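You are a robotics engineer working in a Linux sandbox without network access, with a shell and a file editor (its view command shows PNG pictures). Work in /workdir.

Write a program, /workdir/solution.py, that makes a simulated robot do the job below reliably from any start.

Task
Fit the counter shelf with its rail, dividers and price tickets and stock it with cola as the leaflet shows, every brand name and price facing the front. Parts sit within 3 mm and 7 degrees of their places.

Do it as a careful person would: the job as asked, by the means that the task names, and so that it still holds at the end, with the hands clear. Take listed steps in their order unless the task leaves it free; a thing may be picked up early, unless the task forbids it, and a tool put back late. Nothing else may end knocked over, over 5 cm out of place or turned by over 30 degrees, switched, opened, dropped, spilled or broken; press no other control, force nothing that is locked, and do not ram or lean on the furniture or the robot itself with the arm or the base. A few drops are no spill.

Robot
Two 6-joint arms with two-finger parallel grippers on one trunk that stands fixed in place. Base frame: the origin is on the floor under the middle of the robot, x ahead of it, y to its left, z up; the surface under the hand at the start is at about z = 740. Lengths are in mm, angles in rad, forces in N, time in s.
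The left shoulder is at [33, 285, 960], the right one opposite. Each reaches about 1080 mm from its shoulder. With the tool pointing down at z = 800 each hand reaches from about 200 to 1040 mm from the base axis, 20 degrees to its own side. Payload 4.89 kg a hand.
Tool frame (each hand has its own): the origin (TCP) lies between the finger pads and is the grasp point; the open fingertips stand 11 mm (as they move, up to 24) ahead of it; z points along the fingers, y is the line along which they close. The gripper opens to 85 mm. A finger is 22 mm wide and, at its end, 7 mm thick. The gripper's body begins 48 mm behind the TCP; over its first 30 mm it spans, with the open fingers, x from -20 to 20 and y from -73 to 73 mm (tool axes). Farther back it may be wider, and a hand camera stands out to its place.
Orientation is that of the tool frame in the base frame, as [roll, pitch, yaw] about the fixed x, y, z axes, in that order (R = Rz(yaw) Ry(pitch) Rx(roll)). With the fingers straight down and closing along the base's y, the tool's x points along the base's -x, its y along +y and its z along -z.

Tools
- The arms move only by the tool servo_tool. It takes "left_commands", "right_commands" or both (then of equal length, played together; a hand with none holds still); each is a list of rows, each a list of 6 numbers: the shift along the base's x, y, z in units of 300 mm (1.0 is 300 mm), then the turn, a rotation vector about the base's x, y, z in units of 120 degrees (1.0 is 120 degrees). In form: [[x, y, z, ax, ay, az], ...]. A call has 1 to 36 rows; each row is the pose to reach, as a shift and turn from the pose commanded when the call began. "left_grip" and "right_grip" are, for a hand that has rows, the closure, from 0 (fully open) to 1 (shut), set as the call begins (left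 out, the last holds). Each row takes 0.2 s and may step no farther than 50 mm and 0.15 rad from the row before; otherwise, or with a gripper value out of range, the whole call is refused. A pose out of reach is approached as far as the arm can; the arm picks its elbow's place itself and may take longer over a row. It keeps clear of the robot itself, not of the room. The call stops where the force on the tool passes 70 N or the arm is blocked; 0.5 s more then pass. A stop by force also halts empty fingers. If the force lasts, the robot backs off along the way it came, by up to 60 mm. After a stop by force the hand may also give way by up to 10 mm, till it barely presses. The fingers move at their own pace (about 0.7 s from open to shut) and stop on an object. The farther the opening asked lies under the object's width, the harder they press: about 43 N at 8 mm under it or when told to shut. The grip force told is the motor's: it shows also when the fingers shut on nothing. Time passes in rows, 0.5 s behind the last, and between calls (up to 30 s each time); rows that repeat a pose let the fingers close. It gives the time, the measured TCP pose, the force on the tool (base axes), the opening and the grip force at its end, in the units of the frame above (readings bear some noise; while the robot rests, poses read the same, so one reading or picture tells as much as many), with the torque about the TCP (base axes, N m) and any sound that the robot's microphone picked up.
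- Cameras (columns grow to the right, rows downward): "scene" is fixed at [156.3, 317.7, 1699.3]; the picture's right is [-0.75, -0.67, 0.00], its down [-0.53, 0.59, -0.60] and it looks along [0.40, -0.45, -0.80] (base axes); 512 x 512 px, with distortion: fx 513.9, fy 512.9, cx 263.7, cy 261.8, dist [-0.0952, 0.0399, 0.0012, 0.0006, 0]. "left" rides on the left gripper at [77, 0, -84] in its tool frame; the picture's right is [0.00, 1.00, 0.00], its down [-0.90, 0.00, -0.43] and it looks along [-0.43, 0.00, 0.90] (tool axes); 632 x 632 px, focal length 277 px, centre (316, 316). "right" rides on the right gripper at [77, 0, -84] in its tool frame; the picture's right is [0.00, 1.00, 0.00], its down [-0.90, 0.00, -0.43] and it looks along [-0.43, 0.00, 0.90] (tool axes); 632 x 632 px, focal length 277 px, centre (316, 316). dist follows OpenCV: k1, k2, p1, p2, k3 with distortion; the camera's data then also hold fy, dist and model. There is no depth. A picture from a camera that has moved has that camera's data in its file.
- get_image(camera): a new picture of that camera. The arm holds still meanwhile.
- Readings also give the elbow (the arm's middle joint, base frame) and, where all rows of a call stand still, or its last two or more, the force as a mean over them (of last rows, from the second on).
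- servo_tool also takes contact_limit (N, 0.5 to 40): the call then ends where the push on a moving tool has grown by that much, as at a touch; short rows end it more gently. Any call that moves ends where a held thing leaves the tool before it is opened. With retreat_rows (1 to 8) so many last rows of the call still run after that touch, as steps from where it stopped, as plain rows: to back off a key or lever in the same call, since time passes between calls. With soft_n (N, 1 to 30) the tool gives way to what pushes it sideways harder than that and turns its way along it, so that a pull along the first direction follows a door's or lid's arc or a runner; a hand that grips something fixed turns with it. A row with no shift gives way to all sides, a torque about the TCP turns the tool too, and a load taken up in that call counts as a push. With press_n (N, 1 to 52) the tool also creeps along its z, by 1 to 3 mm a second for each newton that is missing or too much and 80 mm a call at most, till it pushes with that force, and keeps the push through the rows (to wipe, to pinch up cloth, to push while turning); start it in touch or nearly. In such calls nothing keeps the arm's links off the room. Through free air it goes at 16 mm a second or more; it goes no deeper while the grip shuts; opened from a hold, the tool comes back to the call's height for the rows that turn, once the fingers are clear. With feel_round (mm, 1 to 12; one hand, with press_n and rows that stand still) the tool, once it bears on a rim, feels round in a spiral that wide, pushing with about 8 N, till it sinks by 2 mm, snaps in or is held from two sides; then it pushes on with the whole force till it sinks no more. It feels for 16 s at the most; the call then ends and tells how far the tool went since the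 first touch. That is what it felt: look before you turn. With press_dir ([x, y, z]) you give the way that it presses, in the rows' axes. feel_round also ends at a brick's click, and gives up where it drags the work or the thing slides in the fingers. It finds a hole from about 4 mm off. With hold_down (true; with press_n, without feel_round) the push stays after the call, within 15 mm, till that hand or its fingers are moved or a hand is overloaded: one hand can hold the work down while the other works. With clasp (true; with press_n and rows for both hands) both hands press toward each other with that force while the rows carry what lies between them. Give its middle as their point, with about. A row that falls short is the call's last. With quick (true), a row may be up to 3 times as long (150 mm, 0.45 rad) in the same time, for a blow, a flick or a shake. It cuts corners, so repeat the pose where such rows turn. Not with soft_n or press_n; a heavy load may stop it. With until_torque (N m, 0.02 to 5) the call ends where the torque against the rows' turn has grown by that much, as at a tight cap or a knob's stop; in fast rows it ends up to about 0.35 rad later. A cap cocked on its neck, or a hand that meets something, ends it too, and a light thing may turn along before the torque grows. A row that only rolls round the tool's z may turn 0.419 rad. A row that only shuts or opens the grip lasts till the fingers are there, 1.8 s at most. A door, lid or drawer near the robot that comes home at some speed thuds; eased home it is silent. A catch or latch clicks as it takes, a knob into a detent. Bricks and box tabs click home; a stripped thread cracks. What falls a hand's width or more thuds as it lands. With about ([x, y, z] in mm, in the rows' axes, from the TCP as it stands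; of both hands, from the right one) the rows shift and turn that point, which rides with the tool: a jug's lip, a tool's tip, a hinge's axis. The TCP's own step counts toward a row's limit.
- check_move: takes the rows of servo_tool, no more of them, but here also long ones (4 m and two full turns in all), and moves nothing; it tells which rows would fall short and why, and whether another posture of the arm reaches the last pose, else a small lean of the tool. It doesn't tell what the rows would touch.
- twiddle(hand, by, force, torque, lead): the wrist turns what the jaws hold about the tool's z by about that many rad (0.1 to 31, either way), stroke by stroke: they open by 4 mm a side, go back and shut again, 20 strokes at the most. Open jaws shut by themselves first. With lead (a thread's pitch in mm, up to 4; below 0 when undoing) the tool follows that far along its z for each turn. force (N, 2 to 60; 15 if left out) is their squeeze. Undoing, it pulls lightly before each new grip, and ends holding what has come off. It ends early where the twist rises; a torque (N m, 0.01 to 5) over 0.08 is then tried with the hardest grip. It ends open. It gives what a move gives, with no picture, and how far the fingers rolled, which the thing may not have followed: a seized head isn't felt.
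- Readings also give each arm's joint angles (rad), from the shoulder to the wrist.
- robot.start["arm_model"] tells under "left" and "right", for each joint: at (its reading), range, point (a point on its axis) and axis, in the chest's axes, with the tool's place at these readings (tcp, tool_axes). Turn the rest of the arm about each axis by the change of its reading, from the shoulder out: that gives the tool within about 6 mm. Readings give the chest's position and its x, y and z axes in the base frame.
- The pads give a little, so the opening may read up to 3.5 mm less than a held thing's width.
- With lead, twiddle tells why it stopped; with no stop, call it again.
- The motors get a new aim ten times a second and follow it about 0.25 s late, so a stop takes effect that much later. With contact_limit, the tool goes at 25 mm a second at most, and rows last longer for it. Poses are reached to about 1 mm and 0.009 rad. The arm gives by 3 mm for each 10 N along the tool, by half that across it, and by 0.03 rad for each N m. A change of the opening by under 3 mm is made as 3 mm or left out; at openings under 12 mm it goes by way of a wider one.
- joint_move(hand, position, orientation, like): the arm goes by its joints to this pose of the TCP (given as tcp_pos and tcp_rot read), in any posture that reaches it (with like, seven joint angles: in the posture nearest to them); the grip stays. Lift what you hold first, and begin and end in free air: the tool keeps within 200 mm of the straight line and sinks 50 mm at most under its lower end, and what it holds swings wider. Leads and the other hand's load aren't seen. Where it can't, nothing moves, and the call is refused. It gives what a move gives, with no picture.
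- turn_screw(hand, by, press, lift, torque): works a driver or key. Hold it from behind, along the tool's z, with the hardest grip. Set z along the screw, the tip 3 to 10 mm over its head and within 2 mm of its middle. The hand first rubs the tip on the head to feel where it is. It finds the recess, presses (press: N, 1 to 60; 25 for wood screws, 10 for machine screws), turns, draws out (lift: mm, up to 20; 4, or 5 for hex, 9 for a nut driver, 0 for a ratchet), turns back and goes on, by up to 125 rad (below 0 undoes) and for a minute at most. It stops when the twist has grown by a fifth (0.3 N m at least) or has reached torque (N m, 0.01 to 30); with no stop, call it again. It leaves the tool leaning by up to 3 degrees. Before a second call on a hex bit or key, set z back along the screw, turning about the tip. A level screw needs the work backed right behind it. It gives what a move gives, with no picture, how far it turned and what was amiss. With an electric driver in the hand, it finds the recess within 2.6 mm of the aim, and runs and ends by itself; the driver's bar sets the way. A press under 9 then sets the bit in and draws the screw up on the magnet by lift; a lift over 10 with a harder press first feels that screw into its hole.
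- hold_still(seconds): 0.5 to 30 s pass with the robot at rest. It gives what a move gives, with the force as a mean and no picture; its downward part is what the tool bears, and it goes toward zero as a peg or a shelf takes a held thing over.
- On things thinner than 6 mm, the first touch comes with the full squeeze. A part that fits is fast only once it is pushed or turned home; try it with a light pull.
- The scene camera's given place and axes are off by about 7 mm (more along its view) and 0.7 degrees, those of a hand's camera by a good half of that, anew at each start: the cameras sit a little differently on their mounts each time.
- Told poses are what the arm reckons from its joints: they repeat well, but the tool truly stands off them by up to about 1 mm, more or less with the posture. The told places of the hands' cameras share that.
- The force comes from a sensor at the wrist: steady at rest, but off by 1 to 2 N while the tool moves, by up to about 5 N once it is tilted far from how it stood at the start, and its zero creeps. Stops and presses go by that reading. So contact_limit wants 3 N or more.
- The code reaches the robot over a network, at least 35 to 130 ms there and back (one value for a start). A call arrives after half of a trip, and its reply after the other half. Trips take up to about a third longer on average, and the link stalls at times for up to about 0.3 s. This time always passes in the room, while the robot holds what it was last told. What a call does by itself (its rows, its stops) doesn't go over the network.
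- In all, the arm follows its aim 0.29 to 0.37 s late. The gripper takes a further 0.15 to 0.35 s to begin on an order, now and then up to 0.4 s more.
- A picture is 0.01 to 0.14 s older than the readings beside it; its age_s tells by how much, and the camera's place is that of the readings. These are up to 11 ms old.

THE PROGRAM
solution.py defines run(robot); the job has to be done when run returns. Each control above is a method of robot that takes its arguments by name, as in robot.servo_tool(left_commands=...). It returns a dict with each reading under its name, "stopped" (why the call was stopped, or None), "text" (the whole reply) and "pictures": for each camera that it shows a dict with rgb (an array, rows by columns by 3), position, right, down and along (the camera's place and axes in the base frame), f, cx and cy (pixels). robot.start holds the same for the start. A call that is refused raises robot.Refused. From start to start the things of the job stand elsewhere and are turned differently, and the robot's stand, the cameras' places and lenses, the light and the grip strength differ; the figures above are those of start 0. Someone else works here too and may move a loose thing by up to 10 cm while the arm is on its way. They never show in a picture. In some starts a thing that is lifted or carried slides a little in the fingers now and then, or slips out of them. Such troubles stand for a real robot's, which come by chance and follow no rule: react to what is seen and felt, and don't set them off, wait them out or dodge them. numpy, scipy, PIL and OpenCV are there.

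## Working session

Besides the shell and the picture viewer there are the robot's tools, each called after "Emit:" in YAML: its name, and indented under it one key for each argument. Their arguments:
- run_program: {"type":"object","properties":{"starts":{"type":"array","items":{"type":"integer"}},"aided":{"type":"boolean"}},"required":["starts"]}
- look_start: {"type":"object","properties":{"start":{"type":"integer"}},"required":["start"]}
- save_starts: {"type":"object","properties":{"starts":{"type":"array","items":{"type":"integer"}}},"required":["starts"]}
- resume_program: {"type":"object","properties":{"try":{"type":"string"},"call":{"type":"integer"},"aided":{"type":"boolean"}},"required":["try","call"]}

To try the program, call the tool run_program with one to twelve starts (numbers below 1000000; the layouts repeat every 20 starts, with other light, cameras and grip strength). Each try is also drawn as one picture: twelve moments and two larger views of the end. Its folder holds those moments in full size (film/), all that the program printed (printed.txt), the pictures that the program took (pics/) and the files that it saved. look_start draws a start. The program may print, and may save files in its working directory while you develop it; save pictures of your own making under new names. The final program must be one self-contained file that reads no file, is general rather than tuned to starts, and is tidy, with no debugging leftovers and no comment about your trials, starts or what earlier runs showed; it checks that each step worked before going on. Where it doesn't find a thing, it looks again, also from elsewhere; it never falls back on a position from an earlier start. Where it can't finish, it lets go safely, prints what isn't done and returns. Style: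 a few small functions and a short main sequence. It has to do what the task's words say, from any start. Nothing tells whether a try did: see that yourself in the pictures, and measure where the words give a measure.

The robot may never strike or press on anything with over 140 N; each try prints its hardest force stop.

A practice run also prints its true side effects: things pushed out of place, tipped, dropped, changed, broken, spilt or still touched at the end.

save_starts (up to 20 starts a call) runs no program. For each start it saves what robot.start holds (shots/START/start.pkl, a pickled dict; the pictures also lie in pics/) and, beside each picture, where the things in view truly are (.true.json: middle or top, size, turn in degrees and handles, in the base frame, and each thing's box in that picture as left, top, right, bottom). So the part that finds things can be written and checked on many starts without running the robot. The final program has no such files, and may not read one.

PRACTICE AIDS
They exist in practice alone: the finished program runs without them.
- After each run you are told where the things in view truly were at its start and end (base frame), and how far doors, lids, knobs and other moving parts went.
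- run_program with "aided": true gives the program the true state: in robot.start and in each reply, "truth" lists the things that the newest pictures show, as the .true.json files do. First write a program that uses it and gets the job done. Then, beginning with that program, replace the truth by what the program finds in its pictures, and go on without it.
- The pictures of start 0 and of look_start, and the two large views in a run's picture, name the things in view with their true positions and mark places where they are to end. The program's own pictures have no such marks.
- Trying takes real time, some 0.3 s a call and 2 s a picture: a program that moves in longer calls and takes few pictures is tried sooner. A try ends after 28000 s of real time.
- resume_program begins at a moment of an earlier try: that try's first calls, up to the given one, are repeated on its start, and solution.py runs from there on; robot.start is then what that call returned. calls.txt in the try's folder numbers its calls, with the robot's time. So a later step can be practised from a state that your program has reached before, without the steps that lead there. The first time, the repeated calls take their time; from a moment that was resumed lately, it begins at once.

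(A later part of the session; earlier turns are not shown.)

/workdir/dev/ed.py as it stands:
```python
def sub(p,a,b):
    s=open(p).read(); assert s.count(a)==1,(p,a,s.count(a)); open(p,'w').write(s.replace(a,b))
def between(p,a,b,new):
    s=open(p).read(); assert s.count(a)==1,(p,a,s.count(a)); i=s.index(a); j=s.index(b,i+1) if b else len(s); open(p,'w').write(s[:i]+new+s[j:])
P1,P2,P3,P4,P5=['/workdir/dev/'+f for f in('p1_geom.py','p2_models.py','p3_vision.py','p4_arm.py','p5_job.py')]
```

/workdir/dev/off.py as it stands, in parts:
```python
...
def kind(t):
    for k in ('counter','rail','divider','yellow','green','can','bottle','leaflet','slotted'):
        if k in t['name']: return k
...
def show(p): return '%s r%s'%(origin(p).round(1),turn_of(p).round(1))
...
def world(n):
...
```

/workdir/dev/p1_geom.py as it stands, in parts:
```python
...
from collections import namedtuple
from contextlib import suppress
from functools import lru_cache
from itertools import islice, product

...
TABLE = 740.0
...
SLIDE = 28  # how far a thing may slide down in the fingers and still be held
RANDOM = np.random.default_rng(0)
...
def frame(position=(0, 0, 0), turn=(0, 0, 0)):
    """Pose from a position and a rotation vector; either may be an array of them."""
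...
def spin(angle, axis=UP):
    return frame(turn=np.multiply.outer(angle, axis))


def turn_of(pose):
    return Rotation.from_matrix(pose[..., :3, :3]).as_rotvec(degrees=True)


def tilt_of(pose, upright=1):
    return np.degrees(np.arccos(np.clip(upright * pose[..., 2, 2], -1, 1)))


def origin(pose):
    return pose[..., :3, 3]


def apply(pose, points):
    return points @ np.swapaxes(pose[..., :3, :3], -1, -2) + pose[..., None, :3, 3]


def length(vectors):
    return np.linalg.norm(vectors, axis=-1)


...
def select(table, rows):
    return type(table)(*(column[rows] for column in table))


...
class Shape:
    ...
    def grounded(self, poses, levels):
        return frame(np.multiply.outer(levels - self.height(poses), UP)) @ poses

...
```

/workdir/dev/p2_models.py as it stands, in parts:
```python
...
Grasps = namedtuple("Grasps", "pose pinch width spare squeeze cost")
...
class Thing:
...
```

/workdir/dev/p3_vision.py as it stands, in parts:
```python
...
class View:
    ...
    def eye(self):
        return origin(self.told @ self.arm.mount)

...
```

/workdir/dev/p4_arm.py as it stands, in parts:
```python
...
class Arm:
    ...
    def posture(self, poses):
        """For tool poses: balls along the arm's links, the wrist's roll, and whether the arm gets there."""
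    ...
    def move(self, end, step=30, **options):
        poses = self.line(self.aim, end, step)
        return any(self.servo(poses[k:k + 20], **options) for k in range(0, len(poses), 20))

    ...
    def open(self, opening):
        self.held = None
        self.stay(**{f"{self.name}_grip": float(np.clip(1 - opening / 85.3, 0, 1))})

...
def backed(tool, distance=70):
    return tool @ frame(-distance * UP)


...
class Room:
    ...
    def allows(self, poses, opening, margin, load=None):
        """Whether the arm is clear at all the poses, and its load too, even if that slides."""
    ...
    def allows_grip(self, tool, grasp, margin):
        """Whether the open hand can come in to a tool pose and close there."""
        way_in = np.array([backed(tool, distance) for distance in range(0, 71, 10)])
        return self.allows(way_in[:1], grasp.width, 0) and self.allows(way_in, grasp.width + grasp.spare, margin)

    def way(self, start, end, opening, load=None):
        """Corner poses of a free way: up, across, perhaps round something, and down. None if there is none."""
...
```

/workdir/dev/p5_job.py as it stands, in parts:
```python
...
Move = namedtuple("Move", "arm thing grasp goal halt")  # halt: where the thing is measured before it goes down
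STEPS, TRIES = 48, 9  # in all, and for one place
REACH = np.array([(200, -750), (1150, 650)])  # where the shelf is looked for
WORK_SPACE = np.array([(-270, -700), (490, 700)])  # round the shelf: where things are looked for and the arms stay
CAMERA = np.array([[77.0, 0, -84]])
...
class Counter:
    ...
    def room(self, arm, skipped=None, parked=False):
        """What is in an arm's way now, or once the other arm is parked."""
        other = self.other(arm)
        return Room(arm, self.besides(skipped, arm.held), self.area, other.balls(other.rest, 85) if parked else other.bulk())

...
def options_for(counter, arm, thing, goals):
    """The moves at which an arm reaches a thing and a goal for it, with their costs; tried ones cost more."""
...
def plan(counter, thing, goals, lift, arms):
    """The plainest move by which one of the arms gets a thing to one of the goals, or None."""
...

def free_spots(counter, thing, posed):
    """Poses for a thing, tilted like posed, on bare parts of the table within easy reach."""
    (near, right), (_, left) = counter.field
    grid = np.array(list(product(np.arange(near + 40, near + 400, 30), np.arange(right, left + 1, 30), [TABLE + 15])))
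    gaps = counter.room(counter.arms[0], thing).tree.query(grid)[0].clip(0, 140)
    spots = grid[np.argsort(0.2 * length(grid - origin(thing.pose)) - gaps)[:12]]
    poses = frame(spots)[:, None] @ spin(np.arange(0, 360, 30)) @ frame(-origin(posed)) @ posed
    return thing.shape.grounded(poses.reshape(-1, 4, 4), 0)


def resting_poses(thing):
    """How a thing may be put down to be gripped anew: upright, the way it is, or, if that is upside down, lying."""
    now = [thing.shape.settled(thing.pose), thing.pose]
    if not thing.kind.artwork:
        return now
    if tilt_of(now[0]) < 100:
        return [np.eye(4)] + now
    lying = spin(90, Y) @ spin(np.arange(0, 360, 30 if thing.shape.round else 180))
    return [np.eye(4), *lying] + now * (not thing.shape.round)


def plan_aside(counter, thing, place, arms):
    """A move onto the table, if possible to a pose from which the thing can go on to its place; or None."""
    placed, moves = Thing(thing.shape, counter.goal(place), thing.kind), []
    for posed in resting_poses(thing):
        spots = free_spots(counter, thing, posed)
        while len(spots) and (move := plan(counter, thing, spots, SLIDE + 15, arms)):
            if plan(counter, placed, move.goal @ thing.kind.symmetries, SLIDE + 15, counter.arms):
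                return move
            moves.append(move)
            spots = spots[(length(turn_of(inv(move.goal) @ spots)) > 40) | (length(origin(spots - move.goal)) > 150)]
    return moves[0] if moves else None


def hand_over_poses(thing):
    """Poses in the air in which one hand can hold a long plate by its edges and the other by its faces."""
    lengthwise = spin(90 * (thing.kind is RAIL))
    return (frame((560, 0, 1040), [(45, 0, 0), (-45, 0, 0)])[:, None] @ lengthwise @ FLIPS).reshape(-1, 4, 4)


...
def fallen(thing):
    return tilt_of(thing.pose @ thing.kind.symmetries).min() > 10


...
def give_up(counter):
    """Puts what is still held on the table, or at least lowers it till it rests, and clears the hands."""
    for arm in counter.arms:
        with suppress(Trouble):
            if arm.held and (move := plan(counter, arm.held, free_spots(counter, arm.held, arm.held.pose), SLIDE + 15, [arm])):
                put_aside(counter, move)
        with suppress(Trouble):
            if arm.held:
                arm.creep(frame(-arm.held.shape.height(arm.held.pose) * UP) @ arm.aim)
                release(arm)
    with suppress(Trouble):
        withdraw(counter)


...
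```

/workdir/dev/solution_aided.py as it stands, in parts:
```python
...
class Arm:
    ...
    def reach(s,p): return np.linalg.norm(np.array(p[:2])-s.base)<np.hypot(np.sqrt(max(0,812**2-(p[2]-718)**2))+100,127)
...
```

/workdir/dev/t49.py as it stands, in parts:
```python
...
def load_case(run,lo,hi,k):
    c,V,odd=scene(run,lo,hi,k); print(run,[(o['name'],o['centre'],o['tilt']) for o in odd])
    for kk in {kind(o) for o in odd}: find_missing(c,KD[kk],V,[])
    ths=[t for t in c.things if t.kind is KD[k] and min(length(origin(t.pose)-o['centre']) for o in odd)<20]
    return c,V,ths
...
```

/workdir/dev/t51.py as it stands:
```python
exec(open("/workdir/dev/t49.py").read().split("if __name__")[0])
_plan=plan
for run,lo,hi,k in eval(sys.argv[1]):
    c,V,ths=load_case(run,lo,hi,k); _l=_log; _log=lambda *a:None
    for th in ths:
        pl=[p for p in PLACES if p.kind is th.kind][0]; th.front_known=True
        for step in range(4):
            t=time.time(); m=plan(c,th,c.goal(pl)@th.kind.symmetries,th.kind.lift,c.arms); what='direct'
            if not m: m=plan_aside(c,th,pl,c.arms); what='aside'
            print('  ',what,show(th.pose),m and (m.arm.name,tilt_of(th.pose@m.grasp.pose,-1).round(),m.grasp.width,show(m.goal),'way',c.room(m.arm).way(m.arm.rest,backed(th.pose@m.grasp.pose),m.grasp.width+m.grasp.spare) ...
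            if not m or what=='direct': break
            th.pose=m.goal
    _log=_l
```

```bash
cd /workdir/dev && sed -i '1s/.*/exec(open("\/workdir\/dev\/t49.py").read().rsplit("if __name__",1)[0])/' t51.py
python t51.py "[('021_start39',231,278,'can'),('021_start42',694,737,'yellow')]" 2>&1 | cut -c1-250 > /tmp/a.txt & python t51.py "[('021_start44',613,657,'green'),('021_start53',567,624,'green'),('021_start37',313,359,'bottle')]" 2>&1 | cut -c1-250 >/tmp/b.txt; wait; grep -h -v -E "measure|leaflet" /tmp/a.txt /tmp/b.txt
```

```text
021_start39 [('slim cola can', [340.0, -331.0, 766.0], 90), ('slim cola can', [538.0, -245.0, 766.0], 90)]
   aside [ 538.6 -245.1  765.8] r[  44.4  114.4 -122.3] ('right', np.float64(27.0), np.int64(53), '[ 474. -225.  807.] r[  0.   0. 120.]', 'way', True) 15s
   direct [ 474. -225.  807.] r[  0.   0. 120.] ('right', np.float64(0.0), np.int64(53), '[627.5   7.  837. ] r[0. 0. 0.]', 'way', True) 4s
   aside [ 340.2 -331.1  765.8] r[ 67.6 -59.5   2.6] ('left', np.float64(2.0), np.int64(53), '[ 654.  -255.   765.8] r[ 29.8 -88.2 -44.2]', 'way', True) 43s
   direct [ 654.  -255.   765.8] r[ 29.8 -88.2 -44.2] ('left', np.float64(32.0), np.int64(53), '[627.5   7.  837. ] r[0. 0. 0.]', 'way', True) 3s
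021_start42 [('shelf divider', [559.0, 26.0, 756.0], 112), ('yellow price ticket', [499.0, -316.0, 742.0], 90)]
   aside [ 498.1 -316.   742.5] r[ 113.4   25.2 -113.4] ('left', np.float64(30.0), np.int64(56), '[ 500. -315.  765.] r[  -0.   -0. -120.]', 'way', True) 2s
   direct [ 500. -315.  765.] r[  -0.   -0. -120.] ('right', np.float64(0.0), np.int64(56), '[597.5 -14.  771. ] r[0. 0. 0.]', 'way', True) 1s
021_start44 [('shelf divider', [537.0, -31.0, 778.0], 5), ('green price ticket', [501.0, 69.0, 776.0], 90)]
   aside [499.9  69.9 774. ] r[-90.   -1.4   1.4] None 1s
021_start53 [('green price ticket', [472.0, -83.0, 752.0], 114)]
   aside [474.  -83.6 750.5] r[ -1.4 -90.   -1.4] ('right', np.float64(30.0), np.int64(56), '[ 547. -313.  765.] r[  -0.   -0. -120.]', 'way', True) 10s
   direct [ 547. -313.  765.] r[  -0.   -0. -120.] ('left', np.float64(0.0), np.int64(56), '[497.5 -86.  771. ] r[0. 0. 0.]', 'way', True) 4s
021_start37 [('small cola bottle', [918.0, 28.0, 767.0], 91)]
   aside [917.9  27.7 767.1] r[ 62.2 -80.4  82. ] ('left', np.float64(16.0), np.int64(53), '[836. 276. 767.] r[-11.4 -89.6  13.8]', 'way', True) 150s
   aside [836. 276. 767.] r[-11.4 -89.6  13.8] None 174s
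```

```bash
cd /workdir/dev && cat > t52.py <<'EOF'
exec(open("/workdir/dev/t49.py").read().rsplit("if __name__",1)[0])
from collections import Counter as Cnt
def explain(c,th,goals,lift,most=400):
    rooms={a:c.room(a,th,parked=True) for a in c.arms}; margin=3 if th.shape.round else 0; res=Cnt(); memo={}
    O=sorted((o for a in c.arms for o in options_for(c,a,th,goals)),key=lambda o:o[0]); k=0
    for _,n,m in O:
        a,_,g,goal,_=m; tool=th.pose@g.pose; load=apply(inv(g.pose),th.kind.load)
        if (a,n) not in memo: memo[a,n]=rooms[a].allows_grip(tool,g,margin)
        key=(a.name,int(g.width),int(tilt_of(tool,-1).round()),int(tilt_of(goal@g.pose,-1).round()))
        if not memo[a,n]: res[key+('pick',)]+=1; continue
        k+=1
        if k>most: break
        if not rooms[a].allows_grip(goal@g.pose,g,margin): res[key+('put',)]+=1; continue
        h=frame((0,0,lift))@goal
        if not rooms[a].allows((h@g.pose)[None],g.width,3,load): res[key+('halt',)]+=1; continue
        if res[key+('way',)]+res[key+('OK',)]>3: continue
        res[key+('OK' if rooms[a].way(tool,h@g.pose,g.width,load) else 'way',)]+=1
    print(len(O),dict(res))
if __name__=='__main__':
    c,V,(th,)=load_case('021_start37',313,359,'bottle'); print(show(c.shelf.pose),c.field,[(t.kind.name,origin(t.pose).round()) for t in c.things])
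    sp=free_spots(c,th,np.eye(4)); print(origin(sp[::12]).round()); explain(c,th,sp,43)
    th.pose=frame([836,276,767],[-11.4,-89.6,13.8]); sp=free_spots(c,th,np.eye(4)); print(origin(sp[::12]).round()); explain(c,th,sp,43)
    c,V,(th,)=load_case('021_start44',613,657,'green'); th.pose=frame([500.9,69.8,776],[-90,-1.1,1.1]); print(show(c.shelf.pose),[(t.kind.name,origin(t.pose).round()) for t in c.things])
    for p in resting_poses(th)[:2]: explain(c,th,free_spots(c,th,p),43)
EOF
python t52.py 2>&1 | grep -v measure | cut -c1-1200
```

```text
[357 7s]   leaflet [ 929.8 -169.7  740. ] r[ 0.   0.  -5.2] 0.68
021_start37 [('small cola bottle', [918.0, 28.0, 767.0], 91)]
[ 677. -100.  740.] r[0. 0. 0.] [[ 466. -474.]
 [ 902.  366.]] [('rail', array([ 632., -100.,  792.])), ('divider', array([698., -14., 800.])), ('divider', array([ 502., -211.,  778.])), ('divider', array([466., -19., 778.])), ('yellow ticket', array([ 466., -259.,  773.])), ('green ticket', array([ 466., -164.,  773.])), ('bottle', array([716., 366., 838.])), ('bottle', array([506., 166., 838.])), ('bottle', array([710., 239., 838.])), ('can', array([ 726., -143.,  837.])), ('can', array([ 771., -406.,  807.])), ('can', array([ 639., -440.,  807.])), ('can', array([ 517., -474.,  807.])), ('bottle', array([918.,  28., 767.]))]
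[[836. 156. 838.]
 [836. 186. 838.]
 [836. 216. 838.]
 [836. 126. 838.]
 [806. 156. 838.]
 [836.  36. 838.]
 [836. 246. 838.]
 [836.   6. 838.]
 [836. 276. 838.]
 [836.  66. 838.]
 [836.  96. 838.]
 [836. -24. 838.]]
5262 {('right', 53, 45, 45, 'pick'): 208, ('right', 53, 30, 60, 'pick'): 198, ('right', 53, 47, 45, 'pick'): 200, ('right', 53, 61, 30, 'pick'): 176, ('right', 53, 60, 30, 'pick'): 188, ('right', 53, 34, 60, 'pick'): 200, ('right', 53, 65, 30, 'pick'): 188, ('right', 53, 53, 45, 'pick'): 208, ('right', 53, 42, 60, 'pick'): 198, ('right', 53, 29, 65, 'put'): 174, ('right', 53, 61, 45, 'pick'): 200, ('left', 53, 29, 65, 'pick'): 105, ('left', 53, 53, 60, 'pick'): 280, ('right', 53, 25, 65, 'pick'): 84, ('left', 53, 39, 65, 'pick'): 396, ('right', 53, 29, 65, 'pick'): 89, ('right', 53, 53, 60, 'pick'): 200, ('right', 53, 39, 65, 'pick'): 252, ('left', 53, 51, 65, 'pick'): 315, ('left', 53, 65, 60, 'pick'): 294, ('right', 53, 51, 65, 'pick'): 263, ('right', 53, 65, 60, 'pick'): 198, ('left', 53, 64, 65, 'pick'): 396, ('right', 53, 64, 65, 'pick'): 252}
[[836. 276. 838.]
 [836. 306. 838.]
 [836. 246. 838.]
 [836. 186. 838.]
 [836. 216. 838.]
 [836. 336. 838.]
 [836. 156. 838.]
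 [536. 336. 838.]
 [536. 366. 838.]
 [836. 366. 838.]
 [806. 306. 838.]
 [506. 336. 838.]]
9675 {('left', 53, 61, 30, 'pick'): 676, ('left', 53, 60, 30, 'pick'): 230, ('left', 53, 64, 30, 'pick'): 468, ('left', 53, 45, 45, 'pick'): 192, ('left', 53, 65, 30, 'pick'): 468, ('left', 53, 47, 45, 'pick'): 388, ('left', 53, 52, 45, 'pick'): 392, ('left', 53, 53, 45, 'pick'): 392, ('left', 53, 30, 60, 'pick'): 168, ('left', 53, 33, 60, 'pick'): 168, ('left', 53, 34, 60, 'pick'): 168, ('left', 53, 59, 45, 'pick'): 400, ('left', 53, 61, 45, 'pick'): 400, ('left', 53, 25, 65, 'pick'): 192, ('left', 53, 41, 60, 'pick'): 168, ('right', 53, 47, 45, 'pick'): 134, ('right', 53, 61, 30, 'pick'): 98, ('left', 53, 42, 60, 'pick'): 168, ('right', 53, 33, 60, 'pick'): 140, ('left', 53, 28, 65, 'pick'): 243, ('left', 53, 53, 60, 'pick'): 344, ('left', 53, 29, 65, 'pick'): 243, ('right', 53, 64, 30, 'pick'): 108, ('right', 53, 52, 45, 'pick'): 138, ('left', 53, 38, 65, 'pick'): 192, ('left', 53, 39, 65, 'pick'): 192, ('left', 53, 51, 60, 'pick'): 168, ('right', 53, 41, 60, 'pick'): 134, ('right', 53, 59, 45, 'pick'): 134, ('left', 53, 63, 60, 'pick'): 352, ('left', 53, 65, 60, 'pick'): 352, ('right', 53, 51, 60, 'pick'): 140, ('left', 53, 49, 65, 'pick'): 243, ('left', 53, 51, 65, 'pick'): 24
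[655 35s]   leaflet [997.5 149.1 740. ] r[ 0.   0.  -4.3] 0.87
021_start44 [('shelf divider', [537.0, -31.0, 778.0], 5), ('green price ticket', [501.0, 69.0, 776.0], 90)]
[727.  50. 740.] r[0. 0. 0.] [('rail', array([682.,  51., 792.])), ('divider', array([748., 136., 800.])), ('divider', array([499., 161., 778.])), ('yellow ticket', array([648., 136., 771.])), ('bottle', array([881., 338., 838.])), ('bottle', array([631., 313., 838.])), ('bottle', array([777.,  94., 868.])), ('bottle', array([620., 432., 838.])), ('can', array([ 630., -307.,  807.])), ('can', array([ 525., -210.,  807.])), ('can', array([777.,   7., 837.])), ('can', array([ 907., -299.,  807.])), ('green ticket', array([501.,  70., 776.])), ('divider', array([534., -30., 778.]))]
1371 {('left', 5, 60, 30, 'pick'): 354, ('right', 5, 60, 30, 'pick'): 336, ('left', 5, 45, 45, 'put'): 64, ('left', 5, 45, 45, 'pick'): 260, ('left', 5, 45, 45, 'OK'): 4, ('right', 5, 45, 45, 'put'): 57, ('right', 5, 45, 45, 'pick'): 245, ('right', 5, 45, 45, 'OK'): 4}
2542 {('left', 5, 45, 45, 'pick'): 615, ('right', 5, 45, 45, 'pick'): 571, ('left', 5, 45, 45, 'put'): 54, ('left', 5, 45, 45, 'OK'): 4, ('right', 5, 45, 45, 'put'): 34, ('right', 5, 45, 45, 'OK'): 4, ('left', 5, 60, 60, 'pick'): 616, ('right', 5, 60, 60, 'pick'): 580}
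```

```bash
cd /workdir/dev && python - <<'EOF'
from ed import *
sub(P1,'from contextlib import suppress\n','from contextlib import suppress\nfrom copy import copy\n')
between(P5,'def free_spots','def resting_poses','''def free_spots(counter, thing, posed):
    """Poses for a thing, tilted like posed, on bare parts of the table within easy reach."""
    (near, right), (_, left) = counter.field
    grid = np.array(list(product(np.arange(near + 40, near + 400, 20), np.arange(right, left + 1, 20), [TABLE + 15])))
    gaps = counter.room(counter.arms[0], thing).tree.query(grid)[0].clip(0, 140)
    spots, rest = [], grid[np.argsort(0.1 * length(grid - origin(thing.pose)) + 0.1 * grid[:, 0] - gaps)]
    while len(spots) < 8 and len(rest):
        spots.append(rest[0])
        rest = rest[length(rest - rest[0]) > 70]
    poses = frame(spots)[:, None] @ spin(np.arange(0, 360, 30)) @ frame(-origin(posed)) @ posed
    poses = thing.shape.grounded(poses.reshape(-1, 4, 4), 0)
    return poses[counter.room(counter.arms[0], thing).tree.query(apply(poses, thing.kind.load))[0].min(-1) > 20]


''')
between(P5,'def plan_aside','def hand_over_poses','''def leads_on(counter, move, place):
    """Whether a thing that is put aside can then be gripped for its place, or at least be stood up."""
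    later, thing = copy(counter), Thing(move.thing.shape, move.goal, move.thing.kind)
    later.things = [thing if other is move.thing else other for other in counter.things]
    return (not thing.kind.artwork or plan(later, thing, counter.goal(place)[None], thing.kind.lift, counter.arms)
            or fallen(thing) and plan(later, thing, free_spots(later, thing, np.eye(4)), ASIDE, counter.arms))


def plan_aside(counter, thing, place, arms):
    """A move onto the table, if possible one that leads on; or None."""
    moves = []
    for posed in resting_poses(thing):
        spots = free_spots(counter, thing, posed)
        while len(moves) < 12 and (move := plan(counter, thing, spots, ASIDE, arms)):
            if leads_on(counter, move, place):
                return move
            moves.append(move)
            spots = spots[(length(turn_of(inv(move.goal) @ spots)) > 40) | (length(origin(spots - move.goal)) > 150)]
    return moves[-1] if moves else None


''')
sub(P5,'free_spots(counter, arm.held, arm.held.pose), SLIDE + 15, [arm])','free_spots(counter, arm.held, arm.held.pose), ASIDE, [arm])')
sub(P5,'STEPS, TRIES = 48, 9  # in all, and for one place\n','STEPS, TRIES = 48, 9  # in all, and for one place\nASIDE = SLIDE + 15  # how high over the table a thing is brought in\n')
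EOF
python - <<'EOF'
exec(open("/workdir/dev/off.py").read())
c=world(2); th=c.things[-1]; print(th.kind.name, options_for(c,c.arms[0],th,np.zeros((0,4,4))))
EOF
python t51.py "[('021_start39',231,278,'can'),('021_start42',694,737,'yellow')]" 2>&1 | cut -c1-250 > /tmp/a.txt & python t51.py "[('021_start53',567,624,'green'),('021_start37',313,359,'bottle')]" 2>&1 | cut -c1-250 >/tmp/b.txt; wait; grep -h -v -E "measure|leaflet" /tmp/a.txt /tmp/b.txt
```

```text
yellow ticket []
021_start39 [('slim cola can', [340.0, -331.0, 766.0], 90), ('slim cola can', [538.0, -245.0, 766.0], 90)]
   aside [ 538.6 -245.1  765.8] r[  44.4  114.4 -122.3] ('right', np.float64(27.0), np.int64(53), '[ 414. -195.  807.] r[ 0.  0. 90.]', 'way', True) 9s
   direct [ 414. -195.  807.] r[ 0.  0. 90.] ('left', np.float64(0.0), np.int64(53), '[627.5   7.  837. ] r[0. 0. 0.]', 'way', True) 4s
   aside [ 340.2 -331.1  765.8] r[ 67.6 -59.5   2.6] ('left', np.float64(2.0), np.int64(53), '[414.  325.  765.8] r[ 29.8 -88.2 -44.2]', 'way', True) 24s
   aside [414.  325.  765.8] r[ 29.8 -88.2 -44.2] ('right', np.float64(25.0), np.int64(53), '[ 694. -255.  807.] r[  -0.   -0. -120.]', 'way', True) 20s
   direct [ 694. -255.  807.] r[  -0.   -0. -120.] ('right', np.float64(0.0), np.int64(53), '[627.5   7.  837. ] r[0. 0. 0.]', 'way', True) 6s
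021_start42 [('shelf divider', [559.0, 26.0, 756.0], 112), ('yellow price ticket', [499.0, -316.0, 742.0], 90)]
   aside [ 498.1 -316.   742.5] r[ 113.4   25.2 -113.4] ('left', np.float64(30.0), np.int64(56), '[500. 325. 765.] r[  0.   0. -60.]', 'way', True) 11s
   direct [500. 325. 765.] r[  0.   0. -60.] ('right', np.float64(0.0), np.int64(56), '[597.5 -14.  771. ] r[0. 0. 0.]', 'way', True) 4s
021_start53 [('green price ticket', [472.0, -83.0, 752.0], 114)]
   aside [474.  -83.6 750.5] r[ -1.5 -90.   -1.5] ('left', np.float64(30.0), np.int64(56), '[397. 417. 765.] r[  0.   0. 120.]', 'way', True) 15s
   direct [397. 417. 765.] r[  0.   0. 120.] ('left', np.float64(0.0), np.int64(56), '[497.5 -86.  771. ] r[0. 0. 0.]', 'way', True) 8s
021_start37 [('small cola bottle', [918.0, 28.0, 767.0], 91)]
   aside [917.9  27.7 767.1] r[ 62.3 -80.3  82. ] ('right', np.float64(29.0), np.int64(53), '[626. 166. 838.] r[  0.   0. -60.]', 'way', True) 28s
   direct [626. 166. 838.] r[  0.   0. -60.] ('right', np.float64(0.0), np.int64(30), '[727.5 -57.  868. ] r[0. 0. 0.]', 'way', True) 4s
```

```bash
cd /workdir/dev && python - <<'EOF'
from ed import *
between(P5,'def free_spots','def resting_poses','''def free_spots(counter, thing, posed):
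    """Poses for a thing, tilted like posed, on bare parts of the table within easy reach."""
    (near, right), (_, left) = counter.field
    tree = counter.room(counter.arms[0], thing).tree
    grid = np.array(list(product(np.arange(near + 50, near + 400, 20), np.arange(right, left + 1, 20), [TABLE + 15])))
    cost = 0.1 * (length(grid - origin(thing.pose)) + grid[:, 0]) - tree.query(grid)[0].clip(0, 140)
    spots, rest = [], grid[np.argsort(cost)]
    while len(spots) < 8 and len(rest):
        spots.append(rest[0])
        rest = rest[length(rest - rest[0]) > 70]
    poses = frame(spots)[:, None] @ spin(np.arange(0, 360, 30)) @ frame(-origin(posed)) @ posed
    poses = thing.shape.grounded(poses.reshape(-1, 4, 4), 0)
    return poses[tree.query(apply(poses, thing.kind.load))[0].min(-1) > 20]


''')
between(P5,'def options_for','def plan(','''def options_for(counter, arm, thing, goals):
    """The moves at which an arm reaches a thing and a goal for it, with their costs; tried ones cost more."""
    held = arm.held is thing
    grasps = Grasps(*(np.array([column]) for column in arm.grasp)) if held else thing.kind.grasps
    picks, puts = thing.pose @ grasps.pose, goals[:, None] @ grasps.pose
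    start, end = arm.posture(picks), arm.posture(puts)
    lever = length((grasps.pinch @ thing.pose[:3, :3].T)[:, :2]) * thing.shape.round
    cost = (grasps.cost + tilt_of(picks, -1) + tilt_of(puts, -1) + 10 * abs(puts[..., 0, 1]) * thing.shape.round + 4 * puts[..., 0, 0]
            + 0.02 * (abs(start.roll) + abs(end.roll) + length(origin(picks) - arm.base))
            + 0.03 * length(origin(backed(puts, 240)) - arm.base) + 0.05 * length(origin(goals - thing.pose))[:, None]
            + RANDOM.uniform(0, 2, puts.shape[:2]) - 200 * held)
    cost += 6 * sum((length(apply(tools, CAMERA) - arm.tried) < 40).sum(-1) for tools in (picks, puts))
    return [(cost[g, k], k, Move(arm, thing, select(grasps, k), goals[g], None)) for g, k in np.argwhere(start.reached & end.reached & (lever < 65))]


''')
EOF
cat t8.py | head -30; (python t8.py 0 1 2 3 4 5 6 7 8 9 > /tmp/a.txt 2>&1 &  python t8.py 10 11 12 13 14 15 16 17 18 19 > /tmp/b.txt 2>&1; wait); cut -c1-220 /tmp/a.txt /tmp/b.txt | head -60
```

```text
import time; t0=time.time()
from off import *
print('import',time.time()-t0,{k:len(v.grasps.pose) for k,v in KD.items()})
for n in map(int,sys.argv[1:]):
    c=world(n); out=[]
    for place in PLACES:
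        goal=c.goal(place); t0=time.time()
        things=sorted((t for t in c.things if t.kind is place.kind and not any(length(origin(c.goal(p)-t.pose))<10 for p in PLACES)),key=lambda t:length(origin(t.pose-goal)))
        m=None
        for t in things:
            m=plan(c,t,goal@t.kind.symmetries,t.kind.lift,c.arms)
            if m: break
        if not m: out.append(f'{place.kind.name}:NONE{[origin(t.pose).round() for t in things]}'); continue
        tool=m.thing.pose@m.grasp.pose
        w=c.room(m.arm).way(m.arm.rest,backed(tool),m.grasp.width+m.grasp.spare)
        out.append('%s:%s t%d/%d c%d%s %.1fs'%(place.kind.name[:3],m.arm.name[0],tilt_of(tool,-1),tilt_of(m.goal@m.grasp.pose,-1),m.grasp.cost,'' if w else ' NOWAY',time.time()-t0))
        m.thing.pose=m.goal
    print(n,' | '.join(out),flush=True)
import 1.1980996131896973 {'rail': 156, 'divider': 192, 'yellow': 192, 'green': 192, 'can': 1296, 'bottle': 960}
0 rai:r t0/0 c0 0.7s | div:r t0/0 c0 1.9s | div:r t0/0 c0 2.9s | div:r t0/0 c0 4.0s | can:r t0/0 c0 10.8s | can:r t0/0 c0 2.4s | bot:r t0/0 c0 4.8s | bot:r t0/0 c0 3.6s | can:r t0/0 c0 6.4s | can:r t0/0 c0 1.6s | bot:l t
1 rai:l t0/0 c0 1.6s | div:l t0/0 c8 2.7s | div:r t0/0 c0 2.9s | div:r t0/0 c0 3.7s | can:r t0/0 c0 4.3s | can:r t0/0 c0 2.6s | bot:l t0/0 c0 4.6s | bot:l t0/0 c0 1.8s | can:r t0/0 c0 4.0s | can:r t0/0 c0 0.8s | bot:l t0
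2 rai:r t0/0 c0 0.7s | div:r t0/0 c0 2.2s | div:r t0/0 c0 2.3s | div:l t0/0 c0 2.8s | can:r t0/0 c0 4.4s | can:r t0/0 c0 1.6s | bot:l t15/15 c0 8.1s | bot:l t0/0 c0 2.4s | can:r t0/0 c0 3.7s | can:r t0/0 c0 1.0s | bot:l 
3 rai:r t0/0 c0 7.5s | div:r t0/0 c0 3.1s | div:r t0/0 c0 3.2s | div:r t0/0 c0 2.6s | can:r t0/0 c0 1.8s | can:r t0/0 c0 1.5s | bot:l t0/0 c0 3.0s | bot:l t0/0 c0 1.7s | can:r t0/0 c0 4.6s | can:r t0/0 c0 1.8s | bot:l t0
4 rai:l t0/0 c0 0.6s | div:l t0/0 c8 2.3s | div:l t0/0 c0 2.6s | div:l t0/0 c0 3.6s | can:l t15/15 c0 1.9s | can:r t0/0 c0 1.2s | bot:l t0/0 c0 3.6s | bot:l t0/0 c0 3.2s | can:r t0/0 c0 3.3s | can:r t0/0 c0 2.2s | bot:l 
5 rai:r t0/0 c0 4.5s | div:l t0/0 c0 2.6s | div:r t0/0 c0 3.1s | div:r t0/0 c0 2.9s | can:r t0/0 c0 5.2s | can:r t0/0 c0 1.5s | bot:r t0/0 c0 3.6s | bot:l t0/0 c0 13.3s | can:r t0/0 c0 6.5s | can:r t0/0 c0 3.8s | bot:l t
6 rai:r t0/0 c0 0.7s | div:l t0/0 c0 2.3s | div:r t0/0 c0 2.8s | div:l t0/0 c0 3.2s | can:r t0/0 c0 3.8s | can:r t0/0 c0 3.8s | bot:l t0/0 c0 3.6s | bot:l t0/0 c0 3.1s | can:r t0/0 c0 2.9s | can:r t0/0 c0 2.3s | bot:l t0
7 rai:r t0/0 c0 0.9s | div:l t0/0 c0 3.2s | div:r t0/0 c0 3.3s | div:l t0/0 c0 3.6s | can:r t0/0 c0 6.5s | can:r t0/0 c0 2.2s | bot:l t0/0 c0 5.1s | bot:l t0/0 c0 3.2s | can:r t0/0 c0 5.4s | can:r t0/0 c0 1.6s | bot:l t0
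8 rai:l t0/0 c0 0.8s | div:l t0/0 c0 3.1s | div:r t0/0 c0 3.2s | div:l t0/0 c0 3.3s | can:r t0/0 c0 2.9s | can:r t0/0 c0 1.6s | bot:l t0/0 c0 50.8s | bot:l t15/15 c0 1.8s | can:r t0/0 c0 7.1s | can:r t0/0 c0 1.8s | bot:l
9 rai:r t0/0 c0 0.7s | div:r t0/0 c0 2.3s | div:r t0/0 c0 2.6s | div:r t0/0 c8 2.6s | can:r t0/0 c0 2.4s | can:r t0/0 c0 1.6s | bot:r t0/0 c0 5.4s | bot:l t0/0 c0 2.0s | can:r t0/0 c0 5.4s | can:r t0/0 c0 0.8s | bot:r t0
import 1.1460609436035156 {'rail': 156, 'divider': 192, 'yellow': 192, 'green': 192, 'can': 1296, 'bottle': 960}
10 rai:r t0/0 c0 0.6s | div:l t0/0 c0 2.7s | div:r t0/0 c0 3.0s | div:l t0/0 c0 3.9s | can:r t0/0 c0 4.0s | can:r t0/0 c0 1.6s | bot:l t0/0 c0 1.7s | bot:l t0/0 c0 1.7s | can:r t0/0 c0 2.8s | can:r t0/0 c0 1.1s | bot:l t
11 rai:r t0/0 c0 5.9s | div:l t0/0 c0 3.0s | div:l t0/0 c0 3.8s | div:r t0/0 c0 2.3s | can:r t0/0 c0 4.1s | can:r t0/0 c0 3.0s | bot:l t0/0 c0 6.1s | bot:l t0/0 c0 1.1s | can:r t0/0 c0 7.8s | can:r t0/0 c0 1.6s | bot:l t
12 rai:r t0/0 c0 0.8s | div:l t0/0 c0 2.6s | div:r t0/0 c0 4.1s | div:l t0/0 c0 3.2s | can:r t0/0 c0 13.2s | can:r t0/0 c0 8.3s | bot:l t0/0 c0 5.1s | bot:l t0/0 c0 3.5s | can:r t0/0 c0 7.6s | can:r t0/0 c8 3.0s | bot:l 
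13 rai:r t0/0 c0 0.9s | div:l t0/0 c0 2.8s | div:r t0/0 c0 3.2s | div:l t0/0 c0 2.9s | can:r t0/0 c0 4.0s | can:r t0/0 c0 4.2s | bot:l t0/0 c0 11.0s | bot:l t0/0 c0 3.2s | can:r t0/0 c0 3.3s | can:r t0/0 c0 2.0s | bot:l 
14 rai:r t0/0 c0 0.6s | div:l t0/0 c0 2.4s | div:r t0/0 c0 2.6s | div:r t0/0 c0 2.8s | can:r t0/0 c0 2.9s | can:r t0/0 c0 1.9s | bot:l t0/0 c0 1.7s | bot:l t0/0 c0 1.7s | can:r t0/0 c0 5.2s | can:r t0/0 c0 0.9s | bot:l t
15 rai:l t0/0 c0 0.7s | div:l t0/0 c0 2.3s | div:l t0/0 c0 3.3s | div:l t0/0 c0 3.3s | can:r t0/0 c0 4.2s | can:r t0/0 c0 1.2s | bot:l t0/0 c0 1.7s | bot:l t0/0 c0 2.5s | can:r t0/0 c0 5.7s | can:r t0/0 c0 1.0s | bot:l t
16 rai:l t0/0 c0 0.8s | div:r t0/0 c0 3.4s | div:r t0/0 c0 3.0s | div:r t0/0 c0 3.1s | can:r t0/0 c0 3.4s | can:r t0/0 c0 1.7s | bot:l t0/0 c0 3.9s | bot:l t15/15 c0 2.0s | can:r t0/0 c0 6.2s | can:r t0/0 c0 2.0s | bot:l
17 rai:r t0/0 c0 0.6s | div:r t0/0 c0 2.8s | div:r t0/0 c0 2.6s | div:r t0/0 c0 2.9s | can:r t0/0 c0 2.5s | can:r t0/0 c0 1.9s | bot:l t15/15 c0 9.2s | bot:l t0/0 c0 1.8s | can:r t0/0 c0 6.9s | can:r t0/0 c0 1.9s | bot:l
18 rai:l t0/0 c0 0.8s | div:r t0/0 c0 2.2s | div:r t0/0 c0 2.6s | div:l t0/0 c0 3.0s | can:r t0/0 c0 4.7s | can:r t0/0 c0 2.5s | bot:l t0/0 c0 3.4s | bot:l t0/0 c0 3.7s | can:r t0/0 c0 3.7s | can:r t0/0 c0 0.9s | bot:l t
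19 rai:l t0/0 c0 0.7s | div:l t0/0 c0 1.9s | div:l t0/0 c0 3.5s | div:l t0/0 c0 3.2s | can:r t0/0 c0 4.5s | can:r t0/0 c0 2.7s | bot:l t0/0 c0 1.6s | bot:l t0/0 c0 1.6s | can:r t0/0 c0 2.7s | can:r t0/0 c0 0.9s | bot:l t
```

```bash
cd /workdir/dev && grep -c -E "NONE|NOWAY|Traceback" /tmp/a.txt /tmp/b.txt; grep -h -o -E "[a-z]+:[lr] t[1-9][0-9]/[0-9]+ c[0-9]+" /tmp/a.txt /tmp/b.txt | sort | uniq -c; cat p[1-5]_*.py | awk '{l=length($0); if(l>120) a++; if(l>130) b++; if(l>140) c++} END{print NR,a,b,c}'; which black ruff flake8 pyflakes autopep8 yapf; for f in p[1-5]_*.py; do awk -v f=$f 'length($0)>120{print f":"NR": "$0}' $f; done
```

```text
/tmp/a.txt:0
/tmp/b.txt:0
      4 bot:l t15/15 c0
      1 can:l t15/15 c0
1485 45 17 4
p1_geom.py:124:     below, above = (np.roll(normal, k, 0) * (np.roll(solid.colours, k) == solid.colours)[:, None, None] for k in (1, -1))
p2_models.py:51: RACK = Shape(box((-48, 48), (-180, 180), (0, 8), ANY), *(box((x - 2, x + 2), (-171, 171), (8, 20)) for x in (-42, -30, -6, 6, 30, 42)))
p2_models.py:54: CAN_ENDS = np.r_[FLIPS[:1], frame(np.outer([0, 4, 8, 12], UP)) @ FLIPS[2]]  # turned over, its outline fits a little shifted
p2_models.py:96:     return Artwork(points, unit(points * X), FLIPS, np.block([[upright, blank], [blank, upright], [inverted, blank], [blank, inverted]]))
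p2_models.py:122:             pose = frame(point, grip.turn) @ DOWN @ spin(pitch, Y) @ frame((grip.bite - fingertip(grip.width)) * UP) @ half_turn
p2_models.py:125:                     yield side @ pose, side[:3, :3] @ point, grip.width, grip.spare, grip.squeeze, grip.cost + 8 * bool(rank)
p2_models.py:137:     Grip((0, 0, 0), [(0, 0, 0)], -8, STEEP[:4], 56, 10, 3, 20), Grip((0, 0, 0), [(0, 0, 0)], -4.5, STEEP[4:], 56, 10, 3, 30),
p2_models.py:138:     Grip((0, 0, 90), [(0, 0, 14)], 8, PITCHES[:5], 5, 14, 10, 20), Grip((0, 0, 90), [(0, 12, 10)], 8, PITCHES[5:], 5, 14, 10, 30),
p2_models.py:147:     Grip((0, 0, 0), [(0, 0, 88)], 11, PITCHES[:5], 30, 18, 10, 0), Grip((0, 0, 0), [(0, 0, 22)], 10, STEEP, 53, 18, 10, 20),
p3_vision.py:7: HUES = {RED: (-6, 22, 0.5), YELLOW: (-78, 14, 0.7), GREEN: (-120, 25, 0.35), BLUE: (125, 26, 0.25), PURPLE: (58, 38, 0.22)}
p3_vision.py:52:             free[free] = within((self.eye + rays * (TABLE - self.eye[2]) / rays[:, 2:])[:, :2], (480, -500), (1000, 500))
p3_vision.py:67:         return apply(self.told @ self.arm.mount, np.c_[(pixels - self.centre) / self.focal, np.ones(len(pixels))] * depth)
p3_vision.py:109:     score = np.sqrt(here) * inside[:, :-8] * (1 - 0.7 * inside[:, 8:]) * ((here >= before) & (here > after) & (here > 5))
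p3_vision.py:167:         tries = frame(origin(poses)[:, None] + steps[..., :3], steps[..., 3:]) @ frame(-origin(poses))[:, None] @ poses[:, None]
p3_vision.py:187:     return np.any([within(apply(inv(t.pose), points)[:, None], t.shape.low - margin, t.shape.high + margin).any(-1) for t in things]
p3_vision.py:192:     """Rays through the pixels of a colour over an area, but not through patches that spread far beyond it, like a wall."""
p3_vision.py:234:             red = cv2.remap(view.rgb, view.project(points[None, seen]).astype(np.float32), None, cv2.INTER_LINEAR)[0, :, 0]
p4_arm.py:21:         position, angles, self.opening, force = (reply[f"{self.name}_{key}"] for key in ("tcp_pos", "tcp_rot", "grip_width", "contact_force"))
p4_arm.py:22:         self.pose, self.force = frame(position, Rotation.from_euler("xyz", angles).as_rotvec(degrees=True)), np.array(force)
p4_arm.py:40:         joints = [wrist + 100 * z, wrist, wrist - 100 * ahead, self.base + span, elbow, elbow + inward, self.base + inward]
p4_arm.py:62:         return [Thing(gripper(round(self.opening)), self.pose), Thing(Bulk(centres - radii, centres + radii, None), np.eye(4))]
p4_arm.py:167:         self.tree = cKDTree(np.concatenate([np.zeros((1, 3))] + [apply(t.pose, t.shape.skin) for t in things]), balanced_tree=False)
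p4_arm.py:179:         to_other = (cdist(centres.reshape(-1, 3), self.other[:, :3]) - padded(self.other[:, 3])).min(1).reshape(radii.shape)
p4_arm.py:183:                 and (load is None or all((self.gaps(apply(poses, load) - slide * UP) > margin).all() for slide in (SLIDE, 0))))
p4_arm.py:223: WAYS = sorted(product((0, 25, 50, 80, 115, 150), [(0, 0), *((r * np.cos(a), r * np.sin(a)) for r in (80, 170) for a in np.arange(8) * np.pi / 4)]),
p5_job.py:35:         return [t for t in [self.shelf, self.rack, self.leaflet, *self.things] if t and t.score > FAINT and t not in skipped]
p5_job.py:57:         self.passed = {place for place in PLACES for thing in self.things if thing.kind is place.kind and thing.score > FAINT
p5_job.py:58:                        and not self.holder(thing) and misfit(thing, self.goal(place)) < (1 if place in self.passed else 0.7)}
p5_job.py:64:         return Room(arm, self.besides(skipped, arm.held), self.area, other.balls(other.rest, 85) if parked else other.bulk())
p5_job.py:112:     return frame(np.array([(430, 330 * side, 1150), (560, 90 * side, 1150), (720, 340 * side, 1150)]) + RANDOM.uniform(-15, 15, 3)) @ DOWN
p5_job.py:116:     spots = np.array([(520, 500 * side, 1080), (800, 450 * side, 1080), (760, 180 * side, 1130), (480, 60 * side, 1060)])
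p5_job.py:122:                                   frame((-20, 50 * side, 280), (0, 0, 90)), frame((-20, 50 * side, 280), (0, 0, -90))]) @ DOWN
p5_job.py:140:         pose, support = fit(SHELF, counter.shelf.pose, views, counter.things, RESTING, reach=reach, arms=[] if counter.things else counter.arms)
p5_job.py:179:     poses = counter.shelf.pose @ frame(RANDOM.uniform((130, -300, 0), (430, 300, 0), (5000, 3))) @ spin(RANDOM.uniform(-15, 15, 5000))
p5_job.py:181:     pose, support = best(fit(LEAFLET, pose, views, counter.things, RESTING, reach=12) for pose in poses[np.argsort(-contrast)[:8]])
p5_job.py:218:     free = best(judge(counter, thing, pose, views, LOOSE) for pose in (thing.pose, *climb(thing.shape, thing.pose[None], views, True)))
p5_job.py:243:     odds = np.concatenate([read_artwork(artwork, thing.pose @ end, views, counter.besides(thing)) - 8 * (end[2, 2] < 0) for end in ends])
p5_job.py:267:         poses = search(kind.shape, kind.shape.grounded(poses, RANDOM.choice(levels, 4000)), views, counter.besides(), area, tilting)
p5_job.py:297:     poses = frame(origin(thing.pose)) @ spin(bearing) @ spin(-tilt, Y) @ DOWN @ frame(np.c_[0.5 * distance - 20, 0 * tilt, -distance])
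p5_job.py:303:         shown = facing(eye, thing.pose, marks.point, marks.normal).clip(0) * ~hidden(eye, apply(thing.pose, marks.point), others)
p5_job.py:356:     cost = (grasps.cost + tilt_of(picks, -1) + tilt_of(puts, -1) + 10 * abs(puts[..., 0, 1]) * thing.shape.round + 4 * puts[..., 0, 0]
p5_job.py:361:     return [(cost[g, k], k, Move(arm, thing, select(grasps, k), goals[g], None)) for g, k in np.argwhere(start.reached & end.reached & (lever < 65))]
p5_job.py:369:     for _, number, move in sorted((o for arm in arms for o in options_for(counter, arm, thing, goals)), key=lambda o: o[0]):
p5_job.py:443:     things = [t for t in counter.things if t.kind is place.kind and not any(misfit(t, counter.goal(p)) < 1 for p in counter.passed)]
p5_job.py:649:             if arm.held and (move := plan(counter, arm.held, free_spots(counter, arm.held, arm.held.pose), ASIDE, [arm])):which: no black in (/usr/local/sbin:/usr/local/bin:/usr/sbin:/usr/bin:/sbin:/bin)
which: no ruff in (/usr/local/sbin:/usr/local/bin:/usr/sbin:/usr/bin:/sbin:/bin)
which: no flake8 in (/usr/local/sbin:/usr/local/bin:/usr/sbin:/usr/bin:/sbin:/bin)
which: no pyflakes in (/usr/local/sbin:/usr/local/bin:/usr/sbin:/usr/bin:/sbin:/bin)
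which: no autopep8 in (/usr/local/sbin:/usr/local/bin:/usr/sbin:/usr/bin:/sbin:/bin)
which: no yapf in (/usr/local/sbin:/usr/local/bin:/usr/sbin:/usr/bin:/sbin:/bin)
```

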